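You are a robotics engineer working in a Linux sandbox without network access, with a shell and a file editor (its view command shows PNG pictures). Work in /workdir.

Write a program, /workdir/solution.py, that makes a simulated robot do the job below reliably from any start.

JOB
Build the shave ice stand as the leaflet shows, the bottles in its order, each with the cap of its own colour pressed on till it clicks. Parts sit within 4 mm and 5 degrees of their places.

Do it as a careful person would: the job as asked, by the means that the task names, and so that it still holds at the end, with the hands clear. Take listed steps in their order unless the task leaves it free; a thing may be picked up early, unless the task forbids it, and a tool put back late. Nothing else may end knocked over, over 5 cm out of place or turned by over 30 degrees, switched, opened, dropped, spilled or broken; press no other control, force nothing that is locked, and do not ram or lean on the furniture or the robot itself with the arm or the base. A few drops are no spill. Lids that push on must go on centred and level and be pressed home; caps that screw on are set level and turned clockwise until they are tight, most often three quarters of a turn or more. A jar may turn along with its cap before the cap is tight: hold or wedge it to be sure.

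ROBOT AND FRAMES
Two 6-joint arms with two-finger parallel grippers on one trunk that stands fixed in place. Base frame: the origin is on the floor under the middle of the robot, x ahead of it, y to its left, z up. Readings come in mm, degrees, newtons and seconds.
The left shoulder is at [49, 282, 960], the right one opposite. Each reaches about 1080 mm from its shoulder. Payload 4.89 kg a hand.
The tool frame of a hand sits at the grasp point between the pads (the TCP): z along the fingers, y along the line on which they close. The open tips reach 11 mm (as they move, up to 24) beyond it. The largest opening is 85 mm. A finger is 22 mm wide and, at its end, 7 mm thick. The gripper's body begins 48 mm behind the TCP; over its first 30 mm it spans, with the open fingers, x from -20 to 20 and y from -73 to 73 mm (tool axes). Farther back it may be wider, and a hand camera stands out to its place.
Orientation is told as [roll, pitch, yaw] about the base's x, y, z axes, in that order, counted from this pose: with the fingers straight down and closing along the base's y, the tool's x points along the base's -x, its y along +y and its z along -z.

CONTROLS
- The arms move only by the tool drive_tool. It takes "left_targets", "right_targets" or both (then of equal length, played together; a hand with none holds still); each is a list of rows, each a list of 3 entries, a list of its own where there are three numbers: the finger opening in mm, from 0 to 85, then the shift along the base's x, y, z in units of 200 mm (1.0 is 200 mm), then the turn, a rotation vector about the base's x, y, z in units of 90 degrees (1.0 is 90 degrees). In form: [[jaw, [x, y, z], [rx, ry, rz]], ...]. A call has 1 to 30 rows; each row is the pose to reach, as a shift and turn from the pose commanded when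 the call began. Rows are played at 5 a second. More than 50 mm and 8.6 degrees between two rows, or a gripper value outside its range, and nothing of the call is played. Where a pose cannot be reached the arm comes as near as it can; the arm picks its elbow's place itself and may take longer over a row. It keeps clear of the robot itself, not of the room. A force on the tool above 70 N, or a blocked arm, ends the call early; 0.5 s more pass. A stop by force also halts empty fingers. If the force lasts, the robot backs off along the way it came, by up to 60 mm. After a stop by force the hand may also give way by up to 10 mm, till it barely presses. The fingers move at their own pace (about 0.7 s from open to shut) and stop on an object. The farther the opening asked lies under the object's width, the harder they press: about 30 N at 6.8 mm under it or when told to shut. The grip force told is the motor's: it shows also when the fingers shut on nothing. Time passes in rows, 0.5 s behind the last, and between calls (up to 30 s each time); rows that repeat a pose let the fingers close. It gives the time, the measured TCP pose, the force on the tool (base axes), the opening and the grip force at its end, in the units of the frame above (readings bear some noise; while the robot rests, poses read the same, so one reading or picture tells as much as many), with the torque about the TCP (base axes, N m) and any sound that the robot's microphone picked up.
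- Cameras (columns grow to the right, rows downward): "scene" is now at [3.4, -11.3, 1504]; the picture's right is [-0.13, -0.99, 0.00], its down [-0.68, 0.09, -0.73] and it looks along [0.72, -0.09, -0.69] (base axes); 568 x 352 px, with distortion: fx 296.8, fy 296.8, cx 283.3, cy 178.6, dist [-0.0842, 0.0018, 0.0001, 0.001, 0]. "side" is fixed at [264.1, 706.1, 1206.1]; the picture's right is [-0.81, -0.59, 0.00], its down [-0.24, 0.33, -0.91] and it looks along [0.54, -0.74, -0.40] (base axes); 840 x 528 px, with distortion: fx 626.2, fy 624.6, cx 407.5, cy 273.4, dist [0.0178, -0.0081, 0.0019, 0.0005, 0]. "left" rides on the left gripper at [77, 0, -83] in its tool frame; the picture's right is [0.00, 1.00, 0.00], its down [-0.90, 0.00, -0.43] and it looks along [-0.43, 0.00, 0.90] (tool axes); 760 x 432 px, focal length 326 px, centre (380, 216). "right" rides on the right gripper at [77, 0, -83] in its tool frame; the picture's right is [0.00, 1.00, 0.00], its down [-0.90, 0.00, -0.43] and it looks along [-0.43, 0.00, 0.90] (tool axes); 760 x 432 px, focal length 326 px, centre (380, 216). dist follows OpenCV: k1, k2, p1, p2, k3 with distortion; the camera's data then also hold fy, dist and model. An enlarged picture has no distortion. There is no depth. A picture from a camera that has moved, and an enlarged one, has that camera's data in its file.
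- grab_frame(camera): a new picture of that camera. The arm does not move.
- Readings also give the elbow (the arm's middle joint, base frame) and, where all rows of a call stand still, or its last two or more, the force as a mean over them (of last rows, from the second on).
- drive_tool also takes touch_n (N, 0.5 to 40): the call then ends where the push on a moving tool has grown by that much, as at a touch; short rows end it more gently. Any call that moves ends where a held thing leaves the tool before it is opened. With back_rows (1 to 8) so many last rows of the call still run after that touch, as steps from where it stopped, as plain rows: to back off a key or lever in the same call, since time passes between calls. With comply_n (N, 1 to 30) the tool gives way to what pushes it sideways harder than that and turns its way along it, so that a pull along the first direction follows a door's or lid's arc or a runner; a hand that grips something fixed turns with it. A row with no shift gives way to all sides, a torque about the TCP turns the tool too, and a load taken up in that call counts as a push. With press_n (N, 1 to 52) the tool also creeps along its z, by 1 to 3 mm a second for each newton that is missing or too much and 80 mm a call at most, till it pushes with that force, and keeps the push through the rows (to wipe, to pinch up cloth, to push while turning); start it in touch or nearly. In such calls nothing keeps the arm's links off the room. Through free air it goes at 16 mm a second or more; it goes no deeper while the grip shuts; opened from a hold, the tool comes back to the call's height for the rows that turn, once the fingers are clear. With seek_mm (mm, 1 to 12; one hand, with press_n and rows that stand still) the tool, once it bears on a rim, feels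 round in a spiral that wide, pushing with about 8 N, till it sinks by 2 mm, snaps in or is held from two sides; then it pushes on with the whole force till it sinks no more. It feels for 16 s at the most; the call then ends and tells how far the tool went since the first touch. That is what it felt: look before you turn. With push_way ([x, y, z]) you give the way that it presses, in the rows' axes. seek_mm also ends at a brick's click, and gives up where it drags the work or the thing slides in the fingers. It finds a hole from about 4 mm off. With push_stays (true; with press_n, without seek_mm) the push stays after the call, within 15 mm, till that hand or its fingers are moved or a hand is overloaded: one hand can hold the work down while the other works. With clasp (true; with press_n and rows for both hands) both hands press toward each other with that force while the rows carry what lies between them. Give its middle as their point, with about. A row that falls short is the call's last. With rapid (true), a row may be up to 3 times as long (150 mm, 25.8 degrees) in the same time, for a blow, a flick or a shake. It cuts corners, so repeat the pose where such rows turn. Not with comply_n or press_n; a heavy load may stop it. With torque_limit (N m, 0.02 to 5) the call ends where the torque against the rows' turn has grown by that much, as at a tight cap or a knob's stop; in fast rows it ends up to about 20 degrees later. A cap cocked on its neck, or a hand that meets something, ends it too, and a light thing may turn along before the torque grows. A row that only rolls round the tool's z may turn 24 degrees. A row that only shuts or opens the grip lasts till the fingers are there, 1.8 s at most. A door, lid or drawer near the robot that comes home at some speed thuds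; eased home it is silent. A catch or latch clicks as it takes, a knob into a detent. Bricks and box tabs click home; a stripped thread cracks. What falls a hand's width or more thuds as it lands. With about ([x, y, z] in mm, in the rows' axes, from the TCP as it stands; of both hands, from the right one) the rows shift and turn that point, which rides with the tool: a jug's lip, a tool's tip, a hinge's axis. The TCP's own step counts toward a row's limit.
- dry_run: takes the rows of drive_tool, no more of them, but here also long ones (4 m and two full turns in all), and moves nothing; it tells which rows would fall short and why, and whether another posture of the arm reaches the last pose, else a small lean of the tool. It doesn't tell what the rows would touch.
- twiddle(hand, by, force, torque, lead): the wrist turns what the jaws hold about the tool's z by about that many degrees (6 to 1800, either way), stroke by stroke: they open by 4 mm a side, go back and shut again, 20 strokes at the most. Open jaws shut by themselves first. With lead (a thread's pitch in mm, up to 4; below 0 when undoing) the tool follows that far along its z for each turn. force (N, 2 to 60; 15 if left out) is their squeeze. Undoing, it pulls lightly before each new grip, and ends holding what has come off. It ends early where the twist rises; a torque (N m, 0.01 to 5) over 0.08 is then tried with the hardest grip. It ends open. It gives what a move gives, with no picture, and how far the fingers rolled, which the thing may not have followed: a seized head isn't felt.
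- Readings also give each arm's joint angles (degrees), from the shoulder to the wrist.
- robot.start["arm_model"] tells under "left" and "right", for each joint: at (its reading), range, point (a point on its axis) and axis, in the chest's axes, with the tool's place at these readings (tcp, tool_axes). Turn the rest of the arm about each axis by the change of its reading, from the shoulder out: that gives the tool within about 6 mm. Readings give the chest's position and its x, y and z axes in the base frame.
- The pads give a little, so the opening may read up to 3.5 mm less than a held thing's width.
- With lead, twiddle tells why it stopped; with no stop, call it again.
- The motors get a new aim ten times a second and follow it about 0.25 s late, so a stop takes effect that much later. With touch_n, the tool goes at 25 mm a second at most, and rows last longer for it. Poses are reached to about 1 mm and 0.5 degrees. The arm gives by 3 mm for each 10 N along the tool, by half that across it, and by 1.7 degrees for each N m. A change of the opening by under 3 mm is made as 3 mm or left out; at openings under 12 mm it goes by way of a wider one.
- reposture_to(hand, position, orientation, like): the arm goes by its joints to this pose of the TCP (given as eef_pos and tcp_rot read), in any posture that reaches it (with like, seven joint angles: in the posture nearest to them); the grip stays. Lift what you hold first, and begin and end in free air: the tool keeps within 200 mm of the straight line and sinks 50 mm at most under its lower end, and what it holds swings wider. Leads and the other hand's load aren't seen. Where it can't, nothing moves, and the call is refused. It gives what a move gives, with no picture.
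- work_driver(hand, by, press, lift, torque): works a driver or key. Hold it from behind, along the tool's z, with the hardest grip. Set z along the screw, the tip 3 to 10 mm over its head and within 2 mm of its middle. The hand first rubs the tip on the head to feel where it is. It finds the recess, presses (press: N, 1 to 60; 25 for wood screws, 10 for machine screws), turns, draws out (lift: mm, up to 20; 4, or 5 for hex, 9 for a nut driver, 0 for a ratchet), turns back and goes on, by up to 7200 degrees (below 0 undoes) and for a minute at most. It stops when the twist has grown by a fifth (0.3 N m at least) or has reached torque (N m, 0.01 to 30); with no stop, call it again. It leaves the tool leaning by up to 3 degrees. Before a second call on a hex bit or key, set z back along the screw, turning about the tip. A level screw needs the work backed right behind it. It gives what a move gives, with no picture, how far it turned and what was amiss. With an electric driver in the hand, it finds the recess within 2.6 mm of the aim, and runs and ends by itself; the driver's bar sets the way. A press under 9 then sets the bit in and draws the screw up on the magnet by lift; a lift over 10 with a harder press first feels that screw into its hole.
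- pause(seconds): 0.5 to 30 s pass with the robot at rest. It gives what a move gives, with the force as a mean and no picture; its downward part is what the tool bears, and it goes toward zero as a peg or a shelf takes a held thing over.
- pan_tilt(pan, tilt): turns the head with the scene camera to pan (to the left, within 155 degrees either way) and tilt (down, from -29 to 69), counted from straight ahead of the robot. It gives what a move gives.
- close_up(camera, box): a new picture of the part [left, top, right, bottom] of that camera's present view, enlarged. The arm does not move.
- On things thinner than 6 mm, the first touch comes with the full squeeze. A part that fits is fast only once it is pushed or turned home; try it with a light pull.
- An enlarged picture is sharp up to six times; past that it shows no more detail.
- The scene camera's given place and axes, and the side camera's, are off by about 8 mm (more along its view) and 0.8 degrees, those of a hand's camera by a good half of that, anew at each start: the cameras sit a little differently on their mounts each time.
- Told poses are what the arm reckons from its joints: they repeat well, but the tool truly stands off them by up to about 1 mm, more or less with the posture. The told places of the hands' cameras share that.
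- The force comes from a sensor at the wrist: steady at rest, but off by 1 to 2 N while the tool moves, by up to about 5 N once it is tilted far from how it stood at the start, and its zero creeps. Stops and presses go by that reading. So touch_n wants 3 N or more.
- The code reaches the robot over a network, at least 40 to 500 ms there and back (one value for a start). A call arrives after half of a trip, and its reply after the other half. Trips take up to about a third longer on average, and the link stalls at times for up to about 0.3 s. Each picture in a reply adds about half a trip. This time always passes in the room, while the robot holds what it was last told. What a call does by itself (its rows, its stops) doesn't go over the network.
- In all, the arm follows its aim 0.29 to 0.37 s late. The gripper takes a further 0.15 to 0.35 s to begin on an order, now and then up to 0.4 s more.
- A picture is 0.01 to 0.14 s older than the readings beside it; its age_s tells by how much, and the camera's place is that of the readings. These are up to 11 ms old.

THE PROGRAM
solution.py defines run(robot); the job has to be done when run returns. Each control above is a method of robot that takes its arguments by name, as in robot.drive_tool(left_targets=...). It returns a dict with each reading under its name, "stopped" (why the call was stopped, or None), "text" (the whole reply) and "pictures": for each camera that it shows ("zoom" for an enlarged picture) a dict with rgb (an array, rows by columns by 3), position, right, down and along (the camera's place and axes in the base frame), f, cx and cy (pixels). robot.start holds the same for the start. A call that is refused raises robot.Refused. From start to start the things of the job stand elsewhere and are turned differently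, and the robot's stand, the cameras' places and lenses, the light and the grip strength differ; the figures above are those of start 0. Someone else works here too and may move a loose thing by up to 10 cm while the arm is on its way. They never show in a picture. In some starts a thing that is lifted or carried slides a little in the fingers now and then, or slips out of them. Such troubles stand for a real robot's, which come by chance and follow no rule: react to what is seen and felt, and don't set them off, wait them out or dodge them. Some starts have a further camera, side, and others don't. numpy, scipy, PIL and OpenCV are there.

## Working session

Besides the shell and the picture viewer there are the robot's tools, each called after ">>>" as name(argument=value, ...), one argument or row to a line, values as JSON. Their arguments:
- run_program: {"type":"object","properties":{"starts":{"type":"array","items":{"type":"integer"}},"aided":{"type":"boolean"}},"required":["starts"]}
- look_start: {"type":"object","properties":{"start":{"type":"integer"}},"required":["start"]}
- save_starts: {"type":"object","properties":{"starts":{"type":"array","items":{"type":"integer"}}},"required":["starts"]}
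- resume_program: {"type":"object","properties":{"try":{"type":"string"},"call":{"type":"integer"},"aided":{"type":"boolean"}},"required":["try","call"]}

Start 0 reads:
clock: 0.0
left_eef_pos: [660.3, 238.1, 1057.7]
left_tcp_rot: [0.0, 0.0, 0.0]
left_contact_force: [0.0, 0.0, 0.0]
left_wrist_torque: [0.0, 0.0, 0.0]
left_width: 85.2
left_grasp_force: 0.1
left_joint angles: [4.5, 17.3, 0.0, 82.4, 99.7, 90.0, 4.5]
left_elbow: [185.0, 403.0, 1366.0]
right_eef_pos: [528.1, -338.1, 1029.8]
right_tcp_rot: [0.0, 0.1, -0.1]
right_contact_force: [0.0, 0.0, 0.0]
right_wrist_torque: [0.0, 0.0, 0.0]
right_width: 85.2
right_grasp_force: 0.0
right_joint angles: [-6.5, -2.6, 0.0, 109.3, 106.6, 90.0, -6.4]
right_elbow: [42.0, -411.0, 1385.0]
chest position: [0.1, 0.0, 960.0]
chest axes: [[1.0, 0.0, 0.0], [0.0, 1.0, 0.0], [0.0, 0.0, 1.0]]
head pan, tilt: [-7.2, 43.5]
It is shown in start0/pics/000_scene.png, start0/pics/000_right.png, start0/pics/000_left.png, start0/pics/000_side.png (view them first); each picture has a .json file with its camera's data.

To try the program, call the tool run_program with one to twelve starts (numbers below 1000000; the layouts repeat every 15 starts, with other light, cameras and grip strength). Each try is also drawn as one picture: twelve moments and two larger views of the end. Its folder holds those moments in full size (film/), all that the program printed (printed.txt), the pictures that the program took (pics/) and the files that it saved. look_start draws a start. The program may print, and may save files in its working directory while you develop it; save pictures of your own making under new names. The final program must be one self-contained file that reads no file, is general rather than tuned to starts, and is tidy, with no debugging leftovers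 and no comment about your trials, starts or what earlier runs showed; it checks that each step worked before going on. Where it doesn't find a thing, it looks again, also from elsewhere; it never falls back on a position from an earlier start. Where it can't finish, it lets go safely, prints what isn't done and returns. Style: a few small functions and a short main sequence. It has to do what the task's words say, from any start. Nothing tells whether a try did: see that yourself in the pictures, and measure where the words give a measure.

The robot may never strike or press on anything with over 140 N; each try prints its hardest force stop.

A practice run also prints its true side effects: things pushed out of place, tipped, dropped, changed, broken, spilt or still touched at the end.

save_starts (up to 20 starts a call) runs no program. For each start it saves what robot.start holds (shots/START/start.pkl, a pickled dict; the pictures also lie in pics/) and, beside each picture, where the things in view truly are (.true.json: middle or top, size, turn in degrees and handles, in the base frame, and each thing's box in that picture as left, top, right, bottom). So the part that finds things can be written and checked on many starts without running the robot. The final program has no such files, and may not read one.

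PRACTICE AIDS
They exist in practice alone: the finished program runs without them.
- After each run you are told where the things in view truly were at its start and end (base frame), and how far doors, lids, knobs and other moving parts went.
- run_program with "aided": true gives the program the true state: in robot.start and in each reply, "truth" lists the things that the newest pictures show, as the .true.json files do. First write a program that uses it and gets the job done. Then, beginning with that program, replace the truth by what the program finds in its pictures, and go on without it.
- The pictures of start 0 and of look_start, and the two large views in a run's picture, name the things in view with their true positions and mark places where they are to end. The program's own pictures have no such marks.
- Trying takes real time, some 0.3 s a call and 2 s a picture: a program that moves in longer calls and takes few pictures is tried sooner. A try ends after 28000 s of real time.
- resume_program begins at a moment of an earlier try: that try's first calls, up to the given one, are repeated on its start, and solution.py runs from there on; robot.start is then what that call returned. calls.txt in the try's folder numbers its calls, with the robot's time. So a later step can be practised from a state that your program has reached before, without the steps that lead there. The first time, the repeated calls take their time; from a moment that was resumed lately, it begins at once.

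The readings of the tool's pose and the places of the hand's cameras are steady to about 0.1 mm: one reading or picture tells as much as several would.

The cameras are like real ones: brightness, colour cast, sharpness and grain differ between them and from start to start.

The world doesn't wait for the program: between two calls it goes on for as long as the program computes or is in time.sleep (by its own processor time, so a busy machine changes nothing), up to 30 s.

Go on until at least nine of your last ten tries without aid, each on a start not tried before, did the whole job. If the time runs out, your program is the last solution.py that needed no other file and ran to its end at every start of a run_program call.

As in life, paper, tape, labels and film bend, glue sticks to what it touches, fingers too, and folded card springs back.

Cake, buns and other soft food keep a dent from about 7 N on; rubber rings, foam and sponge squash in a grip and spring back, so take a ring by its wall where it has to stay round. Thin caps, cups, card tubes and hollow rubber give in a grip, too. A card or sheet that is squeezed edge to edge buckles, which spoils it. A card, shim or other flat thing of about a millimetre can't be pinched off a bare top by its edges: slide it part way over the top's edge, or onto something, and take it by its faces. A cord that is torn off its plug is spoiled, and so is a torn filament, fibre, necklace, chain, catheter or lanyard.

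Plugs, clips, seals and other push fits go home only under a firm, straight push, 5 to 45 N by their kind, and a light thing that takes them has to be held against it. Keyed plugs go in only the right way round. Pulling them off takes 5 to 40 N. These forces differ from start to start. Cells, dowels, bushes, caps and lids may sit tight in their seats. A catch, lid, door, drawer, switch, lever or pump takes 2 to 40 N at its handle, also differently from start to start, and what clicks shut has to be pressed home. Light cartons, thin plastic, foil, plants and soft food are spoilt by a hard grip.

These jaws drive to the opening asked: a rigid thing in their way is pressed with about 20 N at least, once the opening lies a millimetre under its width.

```bash
cd /workdir; ls -laR . | head -50; for f in start0/pics/*.json; do echo $f; cat $f; echo; done; nproc; free -g; python3 -V; pip list 2>/dev/null
```

```text
.:
total 16
drwxr-xr-x  4 agent agent 4096 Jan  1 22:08 .
drwxr-xr-x 22 root  root  4096 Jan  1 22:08 ..
drwxr-xr-x  2 agent agent 4096 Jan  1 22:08 pics
drwxr-xr-x  3 agent agent 4096 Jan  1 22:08 start0

./pics:
total 8
drwxr-xr-x 2 agent agent 4096 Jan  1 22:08 .
drwxr-xr-x 4 agent agent 4096 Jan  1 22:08 ..

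./start0:
total 12
drwxr-xr-x 3 agent agent 4096 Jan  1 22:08 .
drwxr-xr-x 4 agent agent 4096 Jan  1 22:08 ..
drwxr-xr-x 2 agent agent 4096 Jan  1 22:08 pics

./start0/pics:
total 1984
drwxr-xr-x 2 agent agent   4096 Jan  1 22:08 .
drwxr-xr-x 3 agent agent   4096 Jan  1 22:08 ..
-rw-r--r-- 1 agent agent    190 Jan  1  1970 000_left.json
-rw-r--r-- 1 agent agent 501360 Jan  1  1970 000_left.png
-rw-r--r-- 1 agent agent    194 Jan  1  1970 000_right.json
-rw-r--r-- 1 agent agent 483437 Jan  1  1970 000_right.png
-rw-r--r-- 1 agent agent    271 Jan  1  1970 000_scene.json
-rw-r--r-- 1 agent agent 339613 Jan  1  1970 000_scene.png
-rw-r--r-- 1 agent agent    274 Jan  1  1970 000_side.json
-rw-r--r-- 1 agent agent 672195 Jan  1  1970 000_side.png
start0/pics/000_left.json
{"position": [583.9, 238.1, 1141.1], "right": [0.0005, 1.0, 0.0002], "down": [0.9028, -0.0005, 0.43], "along": [0.43, -0.0001, -0.9028], "f": 325.6, "cx": 380.0, "cy": 216.0, "age_s": 0.028}
start0/pics/000_right.json
{"position": [451.9, -337.4, 1115.0], "right": [0.0011, 1.0, 0.0009], "down": [0.9033, -0.0014, 0.4291], "along": [0.4291, 0.0003, -0.9032], "f": 325.6, "cx": 380.0, "cy": 216.0, "age_s": 0.025}
start0/pics/000_scene.json
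{"position": [3.4, -11.3, 1504.0], "right": [-0.1258, -0.9921, 0.0], "down": [-0.6825, 0.0866, -0.7257], "along": [0.7199, -0.0913, -0.688], "f": 296.8, "cx": 283.3, "cy": 178.6, "fy": 296.8, "dist": [-0.0842, 0.0018, 0.0001, 0.001, 0], "model": "radial", "age_s": 0.036}
start0/pics/000_side.json
{"position": [264.1, 706.1, 1206.1], "right": [-0.8087, -0.5882, 0.0], "down": [-0.238, 0.3273, -0.9145], "along": [0.5378, -0.7396, -0.4047], "f": 626.2, "cx": 407.5, "cy": 273.4, "fy": 624.6, "dist": [0.0178, -0.0081, 0.0019, 0.0005, 0], "model": "radial", "age_s": 0.093}
2
               total        used        free      shared  buff/cache   available
Mem:               3           0           3           0           0           3
Swap:              0           0           0
Python 3.13.15
```

View /workdir/start0/pics/000_scene.png

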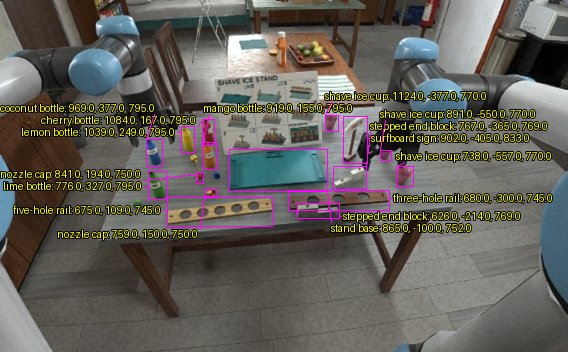

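View /workdir/start0/pics/000_right.png

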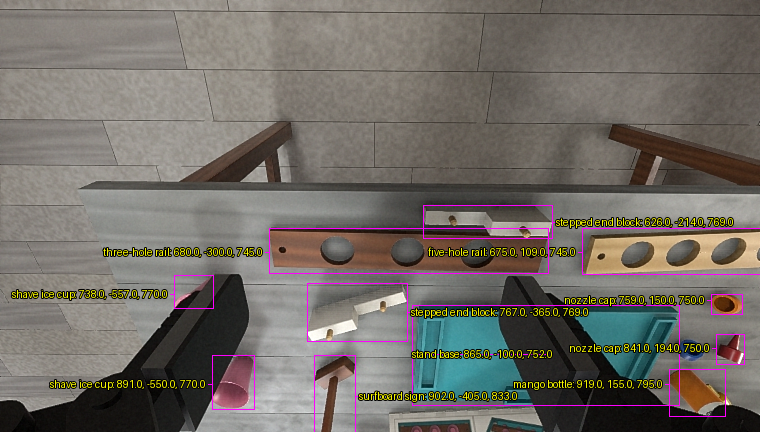

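View /workdir/start0/pics/000_left.png

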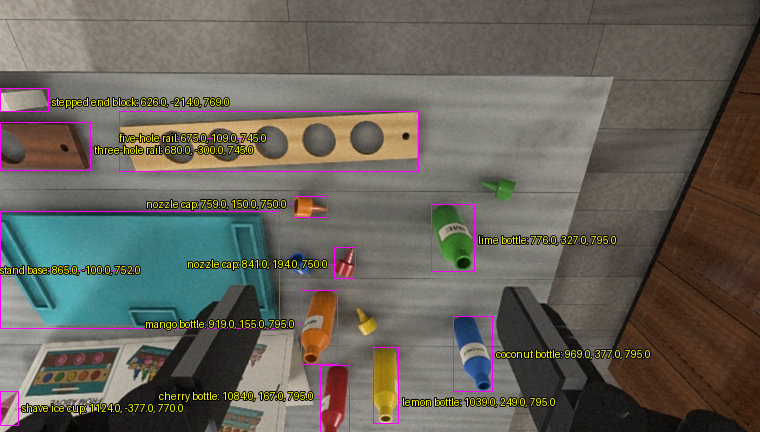

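View /workdir/start0/pics/000_side.png

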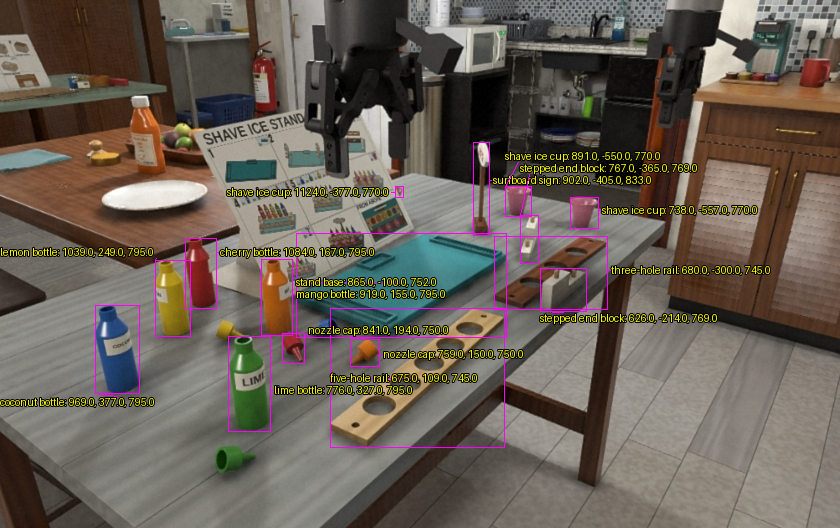

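>>> save_starts(
  starts=[0,1,2,3,4,5,6,7,8,9,10,11,12,13,14],
)

```text
shots/0: start.pkl, pics/000_scene.true.json, pics/000_right.true.json, pics/000_left.true.json, pics/000_side.true.json
shots/1: start.pkl, pics/000_scene.true.json, pics/000_right.true.json, pics/000_left.true.json, pics/000_side.true.json
shots/2: start.pkl, pics/000_scene.true.json, pics/000_right.true.json, pics/000_left.true.json, pics/000_side.true.json
shots/3: start.pkl, pics/000_scene.true.json, pics/000_right.true.json, pics/000_left.true.json, pics/000_side.true.json
shots/4: start.pkl, pics/000_scene.true.json, pics/000_right.true.json, pics/000_left.true.json, pics/000_side.true.json
shots/5: start.pkl, pics/000_scene.true.json, pics/000_right.true.json, pics/000_left.true.json, pics/000_side.true.json
shots/6: start.pkl, pics/000_scene.true.json, pics/000_right.true.json, pics/000_left.true.json, pics/000_side.true.json
shots/7: start.pkl, pics/000_scene.true.json, pics/000_right.true.json, pics/000_left.true.json, pics/000_side.true.json
shots/8: start.pkl, pics/000_scene.true.json, pics/000_right.true.json, pics/000_left.true.json, pics/000_side.true.json
shots/9: start.pkl, pics/000_scene.true.json, pics/000_right.true.json, pics/000_left.true.json, pics/000_side.true.json
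shots/10: start.pkl, pics/000_scene.true.json, pics/000_right.true.json, pics/000_left.true.json, pics/000_side.true.json
shots/11: start.pkl, pics/000_scene.true.json, pics/000_right.true.json, pics/000_left.true.json, pics/000_side.true.json
shots/12: start.pkl, pics/000_scene.true.json, pics/000_right.true.json, pics/000_left.true.json, pics/000_side.true.json
shots/13: start.pkl, pics/000_scene.true.json, pics/000_right.true.json, pics/000_left.true.json, pics/000_side.true.json
shots/14: start.pkl, pics/000_scene.true.json, pics/000_right.true.json, pics/000_left.true.json, pics/000_side.true.json
```

```bash
cd /workdir; python3 -c "
import numpy, scipy, cv2, PIL; print(numpy.__version__, scipy.__version__, cv2.__version__, PIL.__version__)
import importlib
for m in ['matplotlib','torch','sklearn','skimage','numba','mujoco']:
    try: importlib.import_module(m); print(m,'ok')
    except Exception as e: print(m,'no')
"; which gcc g++ cc; ls -R shots | head -40
```

```text
2.3.5 1.16.1 4.12.0 12.3.0
matplotlib no
torch no
sklearn no
skimage no
numba no
mujoco ok
shots:
0
1
10
11
12
13
14
2
3
4
5
6
7
8
9

shots/0:
pics
start.pkl

shots/0/pics:
000_left.json
000_left.png
000_left.true.json
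000_right.json
000_right.png
000_right.true.json
000_scene.json
000_scene.png
000_scene.true.json
000_side.json
000_side.png
000_side.true.json

shots/1:
pics
start.pkl

shots/1/pics:which: no gcc in (/usr/local/sbin:/usr/local/bin:/usr/sbin:/usr/bin:/sbin:/bin)
which: no g++ in (/usr/local/sbin:/usr/local/bin:/usr/sbin:/usr/bin:/sbin:/bin)
which: no cc in (/usr/local/sbin:/usr/local/bin:/usr/sbin:/usr/bin:/sbin:/bin)
```

```bash
cd /workdir; cat shots/0/pics/000_scene.true.json; echo; cat shots/0/pics/000_left.true.json; echo; python3 -c "
import pickle, pprint
s=pickle.load(open('shots/0/start.pkl','rb'))
for k,v in s.items():
    if k=='pictures':
        for c,p in v.items(): print(c,{a:(b if a!='rgb' else b.shape) for a,b in p.items()})
    else: print(k,':'); pprint.pprint(v,width=200)
"
```

```text
{"time_s": 0.0, "things": [{"name": "stand base", "centre": [865.0, -100.0, 752.0], "size": [360.0, 190.0, 25.0], "yaw": -90.0, "tilt": 0, "foot_top_z": [740.0, 765.0], "box": [229, 149, 327, 191]}, {"name": "five-hole rail", "centre": [675.0, 109.0, 745.0], "size": [348.0, 54.0, 10.0], "yaw": -87.0, "tilt": 0, "foot_top_z": [740.0, 750.0], "box": [167, 197, 272, 226]}, {"name": "three-hole rail", "centre": [680.0, -300.0, 745.0], "size": [348.0, 54.0, 10.0], "yaw": -91.0, "tilt": 0, "foot_top_z": [740.0, 750.0], "box": [288, 190, 389, 210]}, {"name": "surfboard sign", "centre": [902.0, -405.0, 833.0], "size": [130.0, 26.0, 186.0], "yaw": -53.0, "tilt": 0, "foot_top_z": [740.0, 926.0], "box": [343, 116, 367, 163]}, {"name": "stepped end block", "centre": [626.0, -214.0, 769.0], "size": [18.0, 136.0, 59.0], "yaw": 0.0, "tilt": 0, "foot_top_z": [740.0, 799.0], "box": [297, 203, 339, 218]}, {"name": "stepped end block", "centre": [767.0, -365.0, 769.0], "size": [18.0, 136.0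, 59.0], "yaw": -160.0, "tilt": 0, "foot_top_z": [740.0, 799.0], "box": [333, 166, 366, 189]}, {"name": "cherry bottle", "centre": [1084.0, 167.0, 795.0], "size": [38.0, 38.0, 111.0], "yaw": 2.0, "tilt": 0, "foot_top_z": [740.0, 851.0], "box": [202, 119, 214, 145]}, {"name": "mango bottle", "centre": [919.0, 155.0, 795.0], "size": [38.0, 38.0, 111.0], "yaw": -41.0, "tilt": 0, "foot_top_z": [740.0, 851.0], "box": [203, 142, 216, 169]}, {"name": "lemon bottle", "centre": [1039.0, 249.0, 795.0], "size": [38.0, 38.0, 111.0], "yaw": 147.0, "tilt": 0, "foot_top_z": [740.0, 851.0], "box": [181, 126, 194, 152]}, {"name": "lime bottle", "centre": [776.0, 327.0, 795.0], "size": [38.0, 38.0, 111.0], "yaw": -98.0, "tilt": 0, "foot_top_z": [740.0, 851.0], "box": [148, 171, 166, 199]}, {"name": "coconut bottle", "centre": [969.0, 377.0, 795.0], "size": [38.0, 38.0, 111.0], "yaw": -73.0, "tilt": 0, "foot_top_z": [740.0, 851.0], "box": [146, 139, 162, 166]}, {"name": "shave ice cup", "centre": [738.0, -557.0, 770.0], "size": [58.0, 58.0, 59.0], "yaw": 23.0, "tilt": 0, "foot_top_z": [740.0, 799.0], "box": [396, 166, 413, 186]}, {"name": "shave ice cup", "centre": [891.0, -550.0, 770.0], "size": [58.0, 58.0, 59.0], "yaw": 109.0, "tilt": 0, "foot_top_z": [740.0, 799.0], "box": [380, 150, 391, 160]}, {"name": "shave ice cup", "centre": [1124.0, -377.0, 770.0], "size": [58.0, 58.0, 59.0], "yaw": -76.0, "tilt": 0, "foot_top_z": [740.0, 799.0], "box": [325, 115, 338, 131]}, {"name": "nozzle cap", "centre": [841.0, 194.0, 750.0], "size": [26.0, 26.0, 40.0], "yaw": 178.0, "tilt": 114, "foot_top_z": [728.0, 772.0], "box": [196, 172, 203, 183]}, {"name": "nozzle cap", "centre": [759.0, 150.0, 750.0], "size": [26.0, 26.0, 40.0], "yaw": 93.0, "tilt": 114, "foot_top_z": [728.0, 772.0], "box": [204, 189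, 216, 196]}]}
{"time_s": 0.0, "things": [{"name": "stand base", "centre": [865.0, -100.0, 752.0], "size": [360.0, 190.0, 25.0], "yaw": -90.0, "tilt": 0, "foot_top_z": [740.0, 765.0], "box": [0, 211, 279, 328]}, {"name": "five-hole rail", "centre": [675.0, 109.0, 745.0], "size": [348.0, 54.0, 10.0], "yaw": -87.0, "tilt": 0, "foot_top_z": [740.0, 750.0], "box": [119, 111, 418, 171]}, {"name": "three-hole rail", "centre": [680.0, -300.0, 745.0], "size": [348.0, 54.0, 10.0], "yaw": -91.0, "tilt": 0, "foot_top_z": [740.0, 750.0], "box": [0, 122, 90, 170]}, {"name": "surfboard sign", "centre": [902.0, -405.0, 833.0], "size": [130.0, 26.0, 186.0], "yaw": -53.0, "tilt": 0, "foot_top_z": [740.0, 926.0]}, {"name": "stepped end block", "centre": [626.0, -214.0, 769.0], "size": [18.0, 136.0, 59.0], "yaw": 0.0, "tilt": 0, "foot_top_z": [740.0, 799.0], "box": [0, 88, 48, 111]}, {"name": "stepped end block", "centre": [767.0, -365.0, 769.0], "size": [18.0, 136.0, 59.0], "yaw": -160.0, "tilt": 0, "foot_top_z": [740.0, 799.0]}, {"name": "cherry bottle", "centre": [1084.0, 167.0, 795.0], "size": [38.0, 38.0, 111.0], "yaw": 2.0, "tilt": 0, "foot_top_z": [740.0, 851.0], "box": [320, 365, 349, 432]}, {"name": "mango bottle", "centre": [919.0, 155.0, 795.0], "size": [38.0, 38.0, 111.0], "yaw": -41.0, "tilt": 0, "foot_top_z": [740.0, 851.0], "box": [301, 290, 337, 364]}, {"name": "lemon bottle", "centre": [1039.0, 249.0, 795.0], "size": [38.0, 38.0, 111.0], "yaw": 147.0, "tilt": 0, "foot_top_z": [740.0, 851.0], "box": [373, 347, 398, 423]}, {"name": "lime bottle", "centre": [776.0, 327.0, 795.0], "size": [38.0, 38.0, 111.0], "yaw": -98.0, "tilt": 0, "foot_top_z": [740.0, 851.0], "box": [431, 204, 474, 271]}, {"name": "coconut bottle", "centre": [969.0, 377.0, 795.0], "size": [38.0, 38.0, 111.0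], "yaw": -73.0, "tilt": 0, "foot_top_z": [740.0, 851.0], "box": [453, 316, 492, 391]}, {"name": "shave ice cup", "centre": [738.0, -557.0, 770.0], "size": [58.0, 58.0, 59.0], "yaw": 23.0, "tilt": 0, "foot_top_z": [740.0, 799.0]}, {"name": "shave ice cup", "centre": [891.0, -550.0, 770.0], "size": [58.0, 58.0, 59.0], "yaw": 109.0, "tilt": 0, "foot_top_z": [740.0, 799.0]}, {"name": "shave ice cup", "centre": [1124.0, -377.0, 770.0], "size": [58.0, 58.0, 59.0], "yaw": -76.0, "tilt": 0, "foot_top_z": [740.0, 799.0], "box": [0, 391, 18, 425]}, {"name": "nozzle cap", "centre": [841.0, 194.0, 750.0], "size": [26.0, 26.0, 40.0], "yaw": 178.0, "tilt": 114, "foot_top_z": [728.0, 772.0], "box": [334, 247, 355, 278]}, {"name": "nozzle cap", "centre": [759.0, 150.0, 750.0], "size": [26.0, 26.0, 40.0], "yaw": 93.0, "tilt": 114, "foot_top_z": [728.0, 772.0], "box": [293, 196, 327, 217]}]}
stopped :
None
text :
('clock: 0.0\n'
 'left_eef_pos: [660.3, 238.1, 1057.7]\n'
 'left_tcp_rot: [0.0, 0.0, 0.0]\n'
 'left_contact_force: [0.0, 0.0, 0.0]\n'
 'left_wrist_torque: [0.0, 0.0, 0.0]\n'
 'left_width: 85.2\n'
 'left_grasp_force: 0.1\n'
 'left_joint angles: [4.5, 17.3, 0.0, 82.4, 99.7, 90.0, 4.5]\n'
 'left_elbow: [185.0, 403.0, 1366.0]\n'
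 'right_eef_pos: [528.1, -338.1, 1029.8]\n'
 'right_tcp_rot: [0.0, 0.1, -0.1]\n'
 'right_contact_force: [0.0, 0.0, 0.0]\n'
 'right_wrist_torque: [0.0, 0.0, 0.0]\n'
 'right_width: 85.2\n'
 'right_grasp_force: 0.0\n'
 'right_joint angles: [-6.5, -2.6, 0.0, 109.3, 106.6, 90.0, -6.4]\n'
 'right_elbow: [42.0, -411.0, 1385.0]\n'
 'chest position: [0.1, 0.0, 960.0]\n'
 'chest axes: [[1.0, 0.0, 0.0], [0.0, 1.0, 0.0], [0.0, 0.0, 1.0]]\n'
 'head pan, tilt: [-7.2, 43.5]')
clock :
0.0
left_eef_pos :
[660.3, 238.1, 1057.7]
left_tcp_rot :
[0.0, 0.0, 0.0]
left_contact_force :
[0.0, 0.0, 0.0]
left_wrist_torque :
[0.0, 0.0, 0.0]
left_width :
85.2
left_grasp_force :
0.1
left_joint angles :
[4.5, 17.3, 0.0, 82.4, 99.7, 90.0, 4.5]
left_elbow :
[185.0, 403.0, 1366.0]
right_eef_pos :
[528.1, -338.1, 1029.8]
right_tcp_rot :
[0.0, 0.1, -0.1]
right_contact_force :
[0.0, 0.0, 0.0]
right_wrist_torque :
[0.0, 0.0, 0.0]
right_width :
85.2
right_grasp_force :
0.0
right_joint angles :
[-6.5, -2.6, 0.0, 109.3, 106.6, 90.0, -6.4]
right_elbow :
[42.0, -411.0, 1385.0]
chest position :
[0.1, 0.0, 960.0]
chest axes :
[[1.0, 0.0, 0.0], [0.0, 1.0, 0.0], [0.0, 0.0, 1.0]]
head pan, tilt :
[-7.2, 43.5]
scene {'position': array([   3.4,  -11.3, 1504. ]), 'right': array([-0.1258, -0.9921,  0.    ]), 'down': array([-0.6825,  0.0866, -0.7257]), 'along': array([ 0.7199, -0.0913, -0.688 ]), 'f': 296.8, 'cx': 283.3, 'cy': 178.6, 'fy': 296.8, 'dist': array([-0.0842,  0.0018,  0.0001,  0.001 ,  0.    ]), 'model': 'radial', 'age_s': 0.036, 'rgb': (352, 568, 3)}
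right {'position': array([ 451.9, -337.4, 1115. ]), 'right': array([1.1e-03, 1.0e+00, 9.0e-04]), 'down': array([ 0.9033, -0.0014,  0.4291]), 'along': array([ 4.291e-01,  3.000e-04, -9.032e-01]), 'f': 325.6, 'cx': 380.0, 'cy': 216.0, 'age_s': 0.025, 'rgb': (432, 760, 3)}
left {'position': array([ 583.9,  238.1, 1141.1]), 'right': array([5.e-04, 1.e+00, 2.e-04]), 'down': array([ 9.028e-01, -5.000e-04,  4.300e-01]), 'along': array([ 4.300e-01, -1.000e-04, -9.028e-01]), 'f': 325.6, 'cx': 380.0, 'cy': 216.0, 'age_s': 0.028, 'rgb': (432, 760, 3)}
side {'position': array([ 264.1,  706.1, 1206.1]), 'right': array([-0.8087, -0.5882,  0.    ]), 'down': array([-0.238 ,  0.3273, -0.9145]), 'along': array([ 0.5378, -0.7396, -0.4047]), 'f': 626.2, 'cx': 407.5, 'cy': 273.4, 'fy': 624.6, 'dist': array([ 0.0178, -0.0081,  0.0019,  0.0005,  0.    ]), 'model': 'radial', 'age_s': 0.093, 'rgb': (528, 840, 3)}
arm_model :
{'left': {'at': [4.52, 17.3, 0.0, 82.4, 99.71, 90.01, 4.49],
          'axis': [[0.0, 0.0, -1.0], [0.0789, 0.9969, 0.0], [0.0, 0.0, 0.0], [0.0789, 0.9969, 0.0], [-0.0789, -0.9969, 0.0], [0.9969, -0.0789, 0.0], [0.0, -0.0002, 1.0]],
          'point': [[60.0, 420.0, 0.0], [49.1, 282.4, 0.0], [49.1, 282.4, 0.0], [185.5, 403.1, 405.8], [570.7, 372.6, 339.7], [560.6, 246.0, 339.7], [660.3, 238.1, 239.7]],
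          'range': [[-170.0, 170.0], [-95.0, 112.0], [0.0, 0.0], [2.0, 164.0], [-66.0, 273.0], [-170.0, 170.0], [-175.0, 175.0]],
          'slides': [False, False, False, False, False, False, False],
          'tcp': [660.3, 238.1, 97.6],
          'tool_axes': [[-1.0, 0.0006, 0.0], [0.0006, 1.0, 0.0002], [0.0, 0.0002, -1.0]]},
 'right': {'at': [-6.48, -2.6, 0.0, 109.3, 106.64, 89.96, -6.4],
           'axis': [[0.0, 0.0, 1.0], [0.1128, 0.9936, 0.0], [0.0, 0.0, 0.0], [0.1128, 0.9936, 0.0], [-0.1128, -0.9936, 0.0], [-0.9936, 0.1128, 0.0011], [-0.001, 0.0008, -1.0]],
           'point': [[60.0, -420.0, 0.0], [75.6, -282.9, 0.0], [75.6, -282.9, 0.0], [41.7, -410.9, 424.6], [414.7, -453.2, 311.9], [429.1, -327.0, 311.9], [528.3, -338.3, 211.8]],
           'range': [[-170.0, 170.0], [-95.0, 112.0], [0.0, 0.0], [2.0, 164.0], [-66.0, 273.0], [-170.0, 170.0], [-175.0, 175.0]],
           'slides': [False, False, False, False, False, False, False],
           'tcp': [528.2, -338.1, 69.8],
           'tool_axes': [[-1.0, 0.0014, 0.001], [0.0014, 1.0, 0.0008], [-0.001, 0.0008, -1.0]]}}
```

```bash
cd /workdir; mkdir -p v; python3 -c "
from PIL import Image
for k in range(2):
    W=Image.new('RGB',(568*3,352*3))
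    for i in range(9):
        s=k*9+i
        if s>14: break
        W.paste(Image.open(f'shots/{s}/pics/000_scene.png'),((i%3)*568,(i//3)*352))
    W.save(f'v/scenes{k}.png')
"
```

```text
(no output)
```

View /workdir/v/scenes0.png

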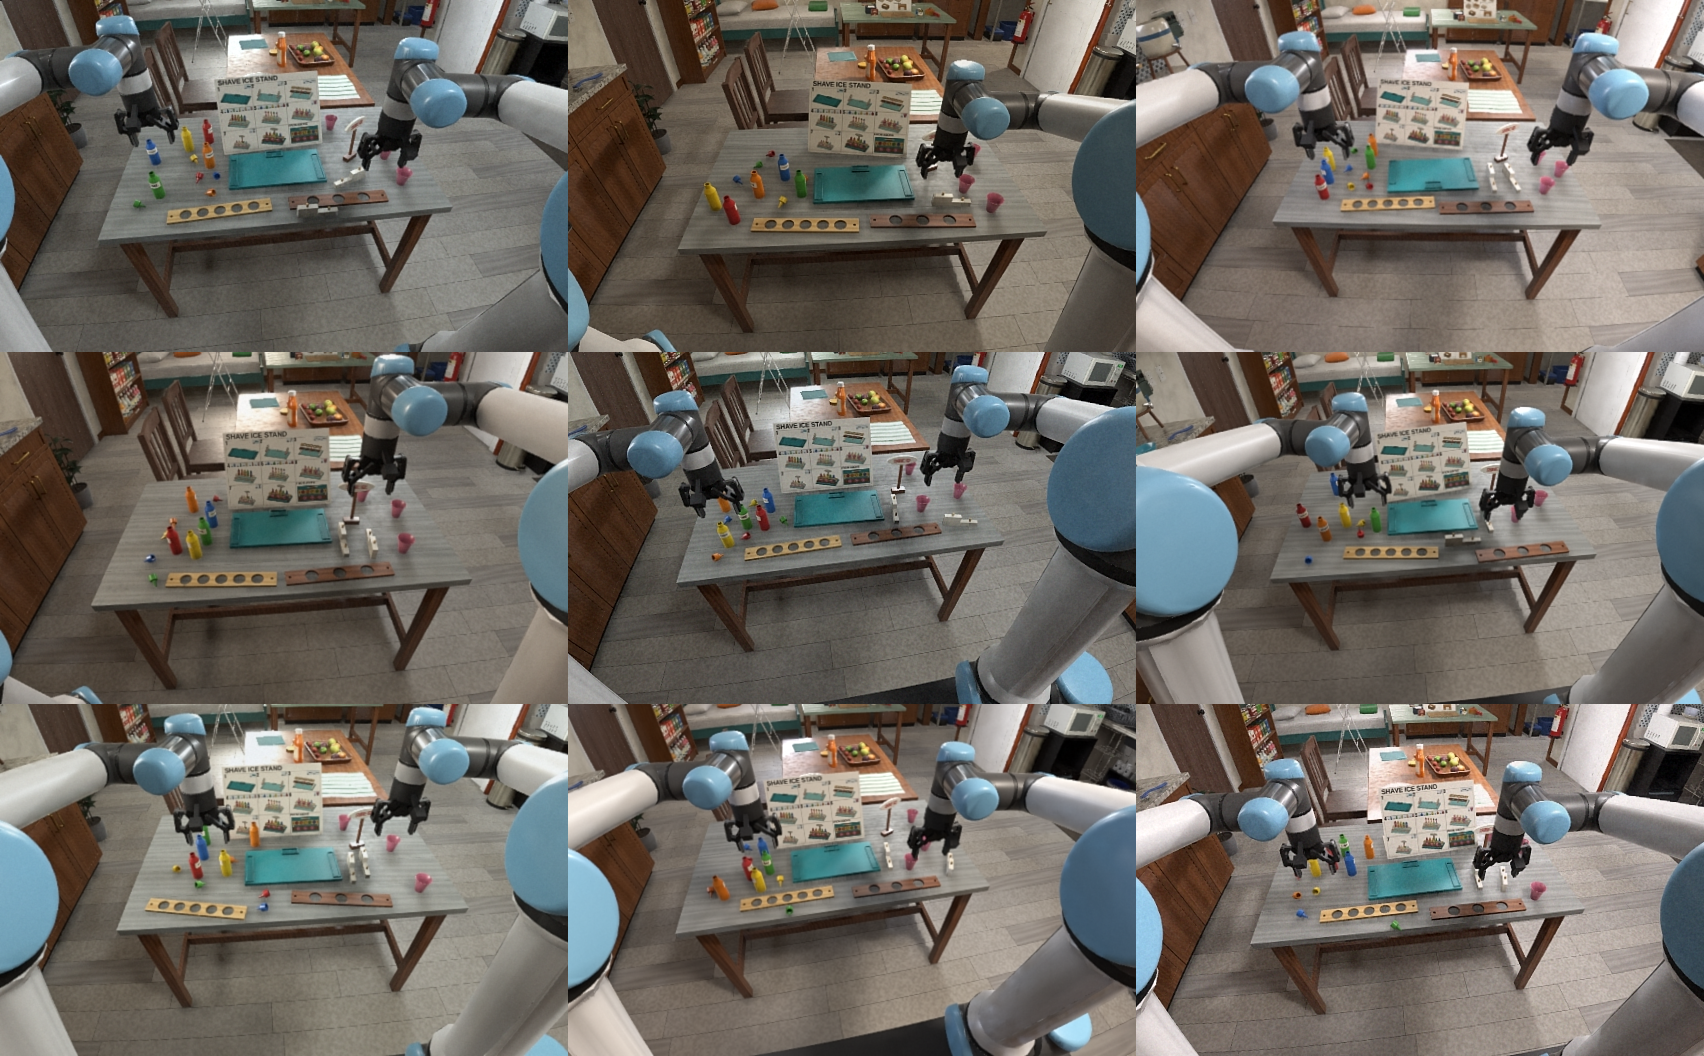

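View /workdir/v/scenes1.png

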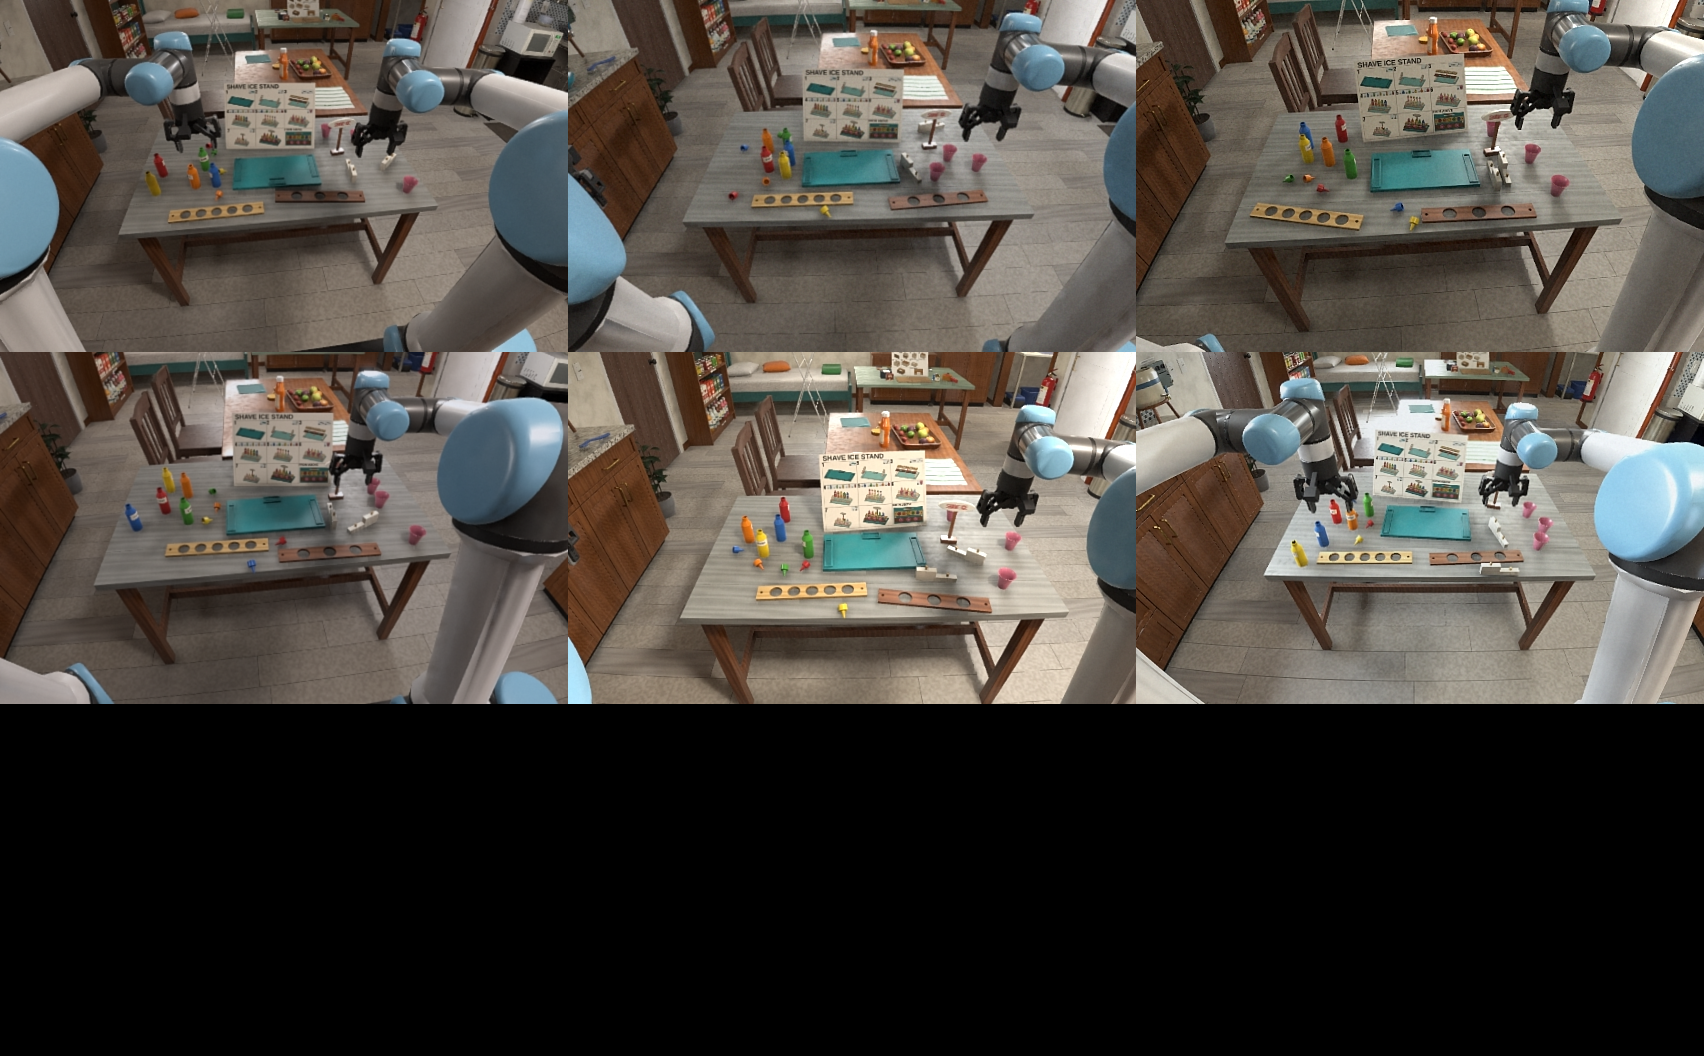

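```bash
cd /workdir; cat > truth.py <<'E'
import json,glob,pickle
def truth(s):
    out={}
    for f in glob.glob(f'shots/{s}/pics/*.true.json'):
        for t in json.load(open(f))['things']:
            out[(t['name'],tuple(t['centre']))]=t
    return [out[k] for k in sorted(out)]
if __name__=='__main__':
  for s in range(15):
    st=pickle.load(open(f'shots/{s}/start.pkl','rb'))
    print('==',s,st['left_eef_pos'],st['left_tcp_rot'],st['right_eef_pos'],st['right_tcp_rot'],st['chest position'],st['head pan, tilt'],{c:(p['rgb'].shape[:2],p['f']) for c,p in st['pictures'].items()}, st['pictures']['scene']['position'])
    print('; '.join(f"{t['name'].replace('stepped end ','').replace('shave ice ','').replace('nozzle ','').replace(' bottle','')} {int(t['centre'][0])},{int(t['centre'][1])},{int(t['centre'][2])} y{int(t['yaw'])}"+(f" t{t['tilt']}" if t['tilt'] else '') for t in truth(s)))
E
python3 truth.py
```

```text
== 0 [660.3, 238.1, 1057.7] [0.0, 0.0, 0.0] [528.1, -338.1, 1029.8] [0.0, 0.1, -0.1] [0.1, 0.0, 960.0] [-7.2, 43.5] {'scene': ((352, 568), 296.8), 'right': ((432, 760), 325.6), 'left': ((432, 760), 325.6), 'side': ((528, 840), 626.2)} [   3.4  -11.3 1504. ]
cherry 1084,167,795 y2; coconut 969,377,795 y-73; five-hole rail 675,109,745 y-87; lemon 1039,249,795 y147; lime 776,327,795 y-98; mango 919,155,795 y-41; cap 759,150,750 y93 t114; cap 841,194,750 y178 t114; cup 738,-557,770 y23; cup 891,-550,770 y109; cup 1124,-377,770 y-76; stand base 865,-100,752 y-90; block 626,-214,769 y0; block 767,-365,769 y-160; surfboard sign 902,-405,833 y-53; three-hole rail 680,-300,745 y-91
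== 1 [402.6, 584.8, 1072.8] [0.0, 0.0, 0.0] [628.3, -288.1, 983.7] [0.0, 0.0, 0.0] [0.1, 0.1, 959.9] [-4.0, 40.9] {'scene': ((352, 568), 303.9), 'right': ((432, 760), 325.6), 'left': ((432, 760), 325.6), 'side': ((528, 840), 723.8)} [   6.1   -6.4 1508.2]
cherry 709,341,795 y63; coconut 922,191,795 y-45; five-hole rail 674,102,745 y-94; lemon 776,421,795 y133; lime 826,123,795 y68; mango 830,276,795 y-153; cap 898,124,750 y137 t114; cap 1071,273,750 y71 t114; cup 707,-539,770 y102; cup 812,-475,770 y-103; cup 1010,-578,770 y36; stand base 865,-100,752 y-90; block 745,-406,769 y-5; block 1055,-401,769 y49; surfboard sign 945,-380,833 y-69; three-hole rail 671,-285,745 y-94
== 2 [567.0, 248.7, 1069.6] [0.0, 0.0, 0.0] [542.3, -329.3, 1076.1] [0.1, 0.0, -0.1] [-0.0, 0.2, 960.1] [0.6, 43.0] {'scene': ((352, 568), 271.2), 'right': ((432, 760), 325.6), 'left': ((432, 760), 325.6), 'side': ((528, 840), 605.1)} [4.6000e+00 9.0000e-01 1.5048e+03]
cherry 727,384,795 y-42; coconut 812,387,795 y-157; five-hole rail 688,131,745 y-86; lemon 897,401,795 y-143; lime 909,226,795 y77; mango 996,228,795 y-180; cap 780,220,750 y69 t114; cap 832,244,750 y163 t114; cup 763,-478,770 y117; cup 864,-574,770 y96; cup 949,-503,770 y-11; stand base 852,-34,752 y94; block 822,-359,769 y-77; block 822,-278,769 y-89; surfboard sign 964,-347,833 y-63; three-hole rail 676,-234,745 y92
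== 3 [400.3, 597.3, 1067.8] [0.0, 0.1, 0.1] [632.5, -260.2, 1077.7] [-0.1, 0.0, 0.0] [-0.1, 0.2, 960.0] [-4.5, 41.4] {'scene': ((352, 568), 312.6), 'right': ((432, 760), 325.6), 'left': ((432, 760), 325.6), 'side': ((528, 840), 723.8)} [   5.6   -7.2 1507.2]
cherry 816,317,795 y177; coconut 949,203,795 y-26; five-hole rail 669,150,745 y-94; lemon 788,245,795 y-179; lime 855,215,795 y-136; mango 1053,290,795 y53; cap 960,355,750 y-147 t114; cap 1107,195,750 y-96 t114; cup 747,-467,770 y148; cup 941,-511,770 y-162; cup 1057,-403,770 y-163; stand base 901,-50,752 y-91; block 786,-363,769 y82; block 802,-268,769 y-93; surfboard sign 915,-324,833 y-95; three-hole rail 662,-225,745 y-88
== 4 [588.8, 247.7, 1032.3] [0.0, 0.0, -0.1] [609.9, -373.9, 1042.4] [-0.2, 0.0, 0.0] [0.0, -0.0, 960.0] [-9.5, 45.4] {'scene': ((352, 568), 274.6), 'right': ((432, 760), 325.6), 'left': ((432, 760), 325.6), 'side': ((528, 840), 723.8)} [ 1.100e+00 -1.460e+01  1.501e+03]
cherry 819,206,795 y-173; coconut 923,187,795 y-162; five-hole rail 691,95,745 y-88; lemon 750,337,795 y-88; lime 838,275,795 y-87; mango 960,380,795 y106; cap 689,364,750 y-6 t114; cap 771,280,750 y111 t114; cup 820,-435,770 y-92; cup 880,-628,770 y-59; cup 1093,-470,770 y161; stand base 881,-92,752 y-93; block 712,-560,769 y-13; block 822,-320,769 y-98; surfboard sign 957,-374,833 y-92; three-hole rail 698,-294,745 y-89
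== 5 [640.3, 109.5, 1012.6] [0.0, 0.0, -0.1] [571.3, -275.7, 986.7] [0.0, -0.1, 0.0] [0.1, -0.1, 960.0] [-4.2, 44.2] {'scene': ((352, 568), 272.0), 'right': ((432, 760), 325.6), 'left': ((432, 760), 325.6), 'side': ((528, 840), 712.1)} [   3.3   -6.5 1502.9]
cherry 873,422,795 y-50; coconut 1086,322,795 y20; five-hole rail 679,67,745 y85; lemon 856,249,795 y39; lime 814,123,795 y90; mango 783,321,795 y-52; cap 784,186,760 y-167; cap 907,135,750 y-29 t114; cup 813,-448,770 y-8; cup 906,-587,770 y62; cup 1105,-517,770 y-67; stand base 865,-100,752 y-90; block 703,-204,769 y0; block 814,-326,769 y-88; surfboard sign 956,-377,833 y-89; three-hole rail 637,-417,745 y-88
== 6 [642.8, 142.9, 1046.5] [0.0, 0.0, 0.0] [636.7, -354.5, 1051.2] [0.0, 0.0, 0.0] [0.0, 0.0, 960.1] [-3.9, 44.4] {'scene': ((352, 568), 292.4), 'right': ((432, 760), 325.6), 'left': ((432, 760), 325.6), 'side': ((528, 840), 723.8)} [   3.    -6.1 1502.5]
cherry 838,258,795 y1; coconut 947,247,795 y131; five-hole rail 670,245,745 y79; lemon 844,148,795 y170; lime 1043,250,795 y-146; mango 1017,38,795 y57; cap 711,12,750 y122 t114; cap 909,126,750 y-64 t114; cup 699,-552,770 y170; cup 937,-525,770 y-98; cup 1105,-360,770 y-123; stand base 860,-101,752 y-90; block 815,-326,769 y-97; block 842,-384,769 y-95; surfboard sign 966,-387,833 y-77; three-hole rail 676,-257,745 y-98
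== 7 [634.1, 133.8, 1039.4] [0.0, 0.0, 0.0] [537.5, -347.1, 1016.0] [0.0, 0.0, 0.0] [0.1, -0.1, 960.1] [-10.6, 46.1] {'scene': ((352, 568), 266.3), 'right': ((432, 760), 325.6), 'left': ((432, 760), 325.6), 'side': ((528, 840), 723.8)} [ 2.00e-01 -1.61e+01  1.50e+03]
cherry 827,242,795 y-1; coconut 941,188,795 y83; five-hole rail 685,100,745 y-89; lemon 757,201,795 y-176; lime 848,168,795 y-110; mango 741,341,795 y60; cap 767,396,750 y-151 t114; cap 937,255,750 y-6 t114; cup 762,-409,770 y-19; cup 869,-521,770 y-11; cup 1096,-539,770 y-120; stand base 856,-103,752 y-90; block 741,-581,769 y62; block 829,-333,769 y-96; surfboard sign 1012,-384,833 y-63; three-hole rail 665,-322,745 y-91
== 8 [620.7, 205.8, 1009.9] [-0.1, 0.0, 0.0] [555.2, -290.4, 999.6] [0.0, 0.0, 0.0] [0.0, 0.1, 959.9] [-6.6, 43.3] {'scene': ((352, 568), 278.1), 'right': ((432, 760), 325.6), 'left': ((432, 760), 325.6), 'side': ((528, 840), 723.8)} [   3.7  -10.5 1504.3]
cherry 957,247,795 y106; coconut 914,167,795 y57; five-hole rail 690,94,745 y-89; lemon 930,316,795 y173; lime 1041,199,795 y-68; mango 1017,92,795 y26; cap 802,379,750 y85 t114; cap 920,391,750 y-168 t114; cup 680,-529,770 y-34; cup 963,-585,770 y2; cup 1073,-483,770 y-81; stand base 844,-81,752 y-88; block 788,-439,769 y72; block 813,-338,769 y-94; surfboard sign 922,-394,833 y-84; three-hole rail 650,-297,745 y-90
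== 9 [632.5, 153.5, 1063.4] [-0.1, 0.0, -0.1] [568.0, -345.0, 1051.7] [0.0, 0.0, 0.0] [0.1, 0.1, 960.1] [-6.9, 42.9] {'scene': ((352, 568), 271.0), 'right': ((432, 760), 325.6), 'left': ((432, 760), 325.6), 'side': ((528, 840), 580.2)} [   4.   -10.8 1505. ]
cherry 907,397,795 y52; coconut 817,162,795 y178; five-hole rail 663,152,745 y91; lemon 796,404,795 y123; lime 926,214,795 y-73; mango 818,245,795 y-160; cap 741,151,750 y169 t114; cap 1089,209,750 y-11 t114; cup 691,-605,770 y-94; cup 1050,-497,770 y-170; cup 1116,-366,770 y87; stand base 862,-88,752 y88; block 830,-408,769 y84; block 869,-598,769 y42; surfboard sign 966,-386,833 y-81; three-hole rail 698,-244,745 y-97
== 10 [403.7, 582.0, 1050.1] [0.0, 0.1, 0.1] [610.6, -363.0, 1055.7] [-0.2, -0.1, 0.0] [-0.1, 0.1, 960.0] [-2.0, 43.8] {'scene': ((352, 568), 293.5), 'right': ((432, 760), 325.6), 'left': ((432, 760), 325.6), 'side': ((528, 840), 723.8)} [   3.8   -3.2 1503.5]
cherry 851,295,795 y-43; coconut 886,215,795 y-167; five-hole rail 685,150,745 y-89; lemon 814,223,795 y52; lime 968,233,795 y33; mango 967,313,795 y87; cap 712,394,750 y37 t114; cap 783,297,750 y46 t114; cup 784,-335,770 y106; cup 832,-513,770 y122; cup 894,-414,770 y-75; stand base 847,-17,752 y-88; block 824,-251,769 y-71; block 1112,-399,769 y18; surfboard sign 975,-358,833 y-82; three-hole rail 672,-322,745 y-86
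== 11 [427.8, 559.6, 1124.0] [0.0, 0.0, 0.0] [673.9, -365.4, 1049.5] [-0.1, 0.0, 0.0] [-0.1, 0.2, 960.1] [-4.8, 42.7] {'scene': ((352, 568), 331.9), 'right': ((432, 760), 325.6), 'left': ((432, 760), 325.6), 'side': ((528, 840), 723.8)} [   4.4   -7.7 1505.2]
cherry 1073,195,795 y3; coconut 1034,321,795 y102; five-hole rail 683,273,745 y77; lemon 958,309,795 y0; lime 861,146,795 y58; mango 933,229,795 y85; cap 792,232,750 y-76 t114; cap 849,285,750 y-30 t114; cup 723,-523,770 y0; cup 892,-490,770 y116; cup 1064,-391,770 y-3; stand base 865,-100,752 y-90; block 816,-336,769 y89; block 833,-378,769 y-93; surfboard sign 945,-363,833 y-81; three-hole rail 656,-252,745 y-91
== 12 [412.3, 573.7, 1094.9] [0.1, 0.0, -0.1] [688.7, -313.5, 1002.3] [0.0, 0.0, -0.1] [0.0, 0.0, 960.0] [-6.9, 43.2] {'scene': ((352, 568), 299.1), 'right': ((432, 760), 325.6), 'left': ((432, 760), 325.6), 'side': ((528, 840), 723.8)} [   3.8  -10.8 1504.5]
cherry 938,317,795 y-100; coconut 852,412,795 y-12; five-hole rail 715,110,745 y-92; lemon 1077,319,795 y49; lime 865,222,795 y-11; mango 1028,240,795 y147; cap 712,-106,750 y123 t114; cap 920,118,750 y-170 t114; cup 666,-580,770 y-109; cup 876,-529,770 y-116; cup 969,-527,770 y-25; stand base 865,-100,752 y-90; block 765,-420,769 y-156; block 828,-317,769 y83; surfboard sign 945,-365,833 y-87; three-hole rail 649,-268,745 y-91
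== 13 [424.9, 556.6, 1140.5] [0.0, 0.0, 0.0] [673.0, -411.4, 1034.3] [0.0, 0.0, 0.0] [-0.0, -0.1, 959.9] [-0.6, 37.1] {'scene': ((352, 568), 323.0), 'right': ((432, 760), 325.6), 'left': ((432, 760), 325.6), 'side': ((528, 840), 723.8)} [ 9.3000e+00 -1.0000e+00  1.5143e+03]
cherry 1098,245,795 y55; coconut 975,245,795 y141; five-hole rail 701,107,745 y-88; lemon 885,295,795 y-84; lime 879,132,795 y-180; mango 966,366,795 y66; cap 810,142,750 y172 t114; cap 819,297,750 y-113 t114; cup 715,-521,770 y63; cup 908,-624,770 y153; cup 1098,-446,770 y-65; stand base 891,-101,752 y-88; block 752,-302,769 y-7; block 859,-435,769 y144; surfboard sign 949,-397,833 y-99; three-hole rail 657,-275,745 y-98
== 14 [561.6, 219.8, 1074.0] [0.0, 0.0, 0.0] [705.6, -261.1, 985.9] [0.0, 0.0, -0.1] [0.1, -0.0, 960.1] [-0.9, 42.9] {'scene': ((352, 568), 270.0), 'right': ((432, 760), 325.6), 'left': ((432, 760), 325.6), 'side': ((528, 840), 676.9)} [ 4.6000e+00 -1.4000e+00  1.5049e+03]
cherry 893,341,795 y-128; coconut 758,365,795 y-167; five-hole rail 683,193,745 y-89; lemon 657,420,795 y-150; lime 939,209,795 y33; mango 855,266,795 y-97; cap 859,202,750 y151 t114; cap 914,276,750 y165 t114; cup 741,-469,770 y26; cup 831,-519,770 y175; cup 934,-484,770 y-22; stand base 879,-39,752 y-94; block 617,-289,769 y-1; block 806,-326,769 y-75; surfboard sign 996,-348,833 y-105; three-hole rail 686,-219,745 y-87
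```

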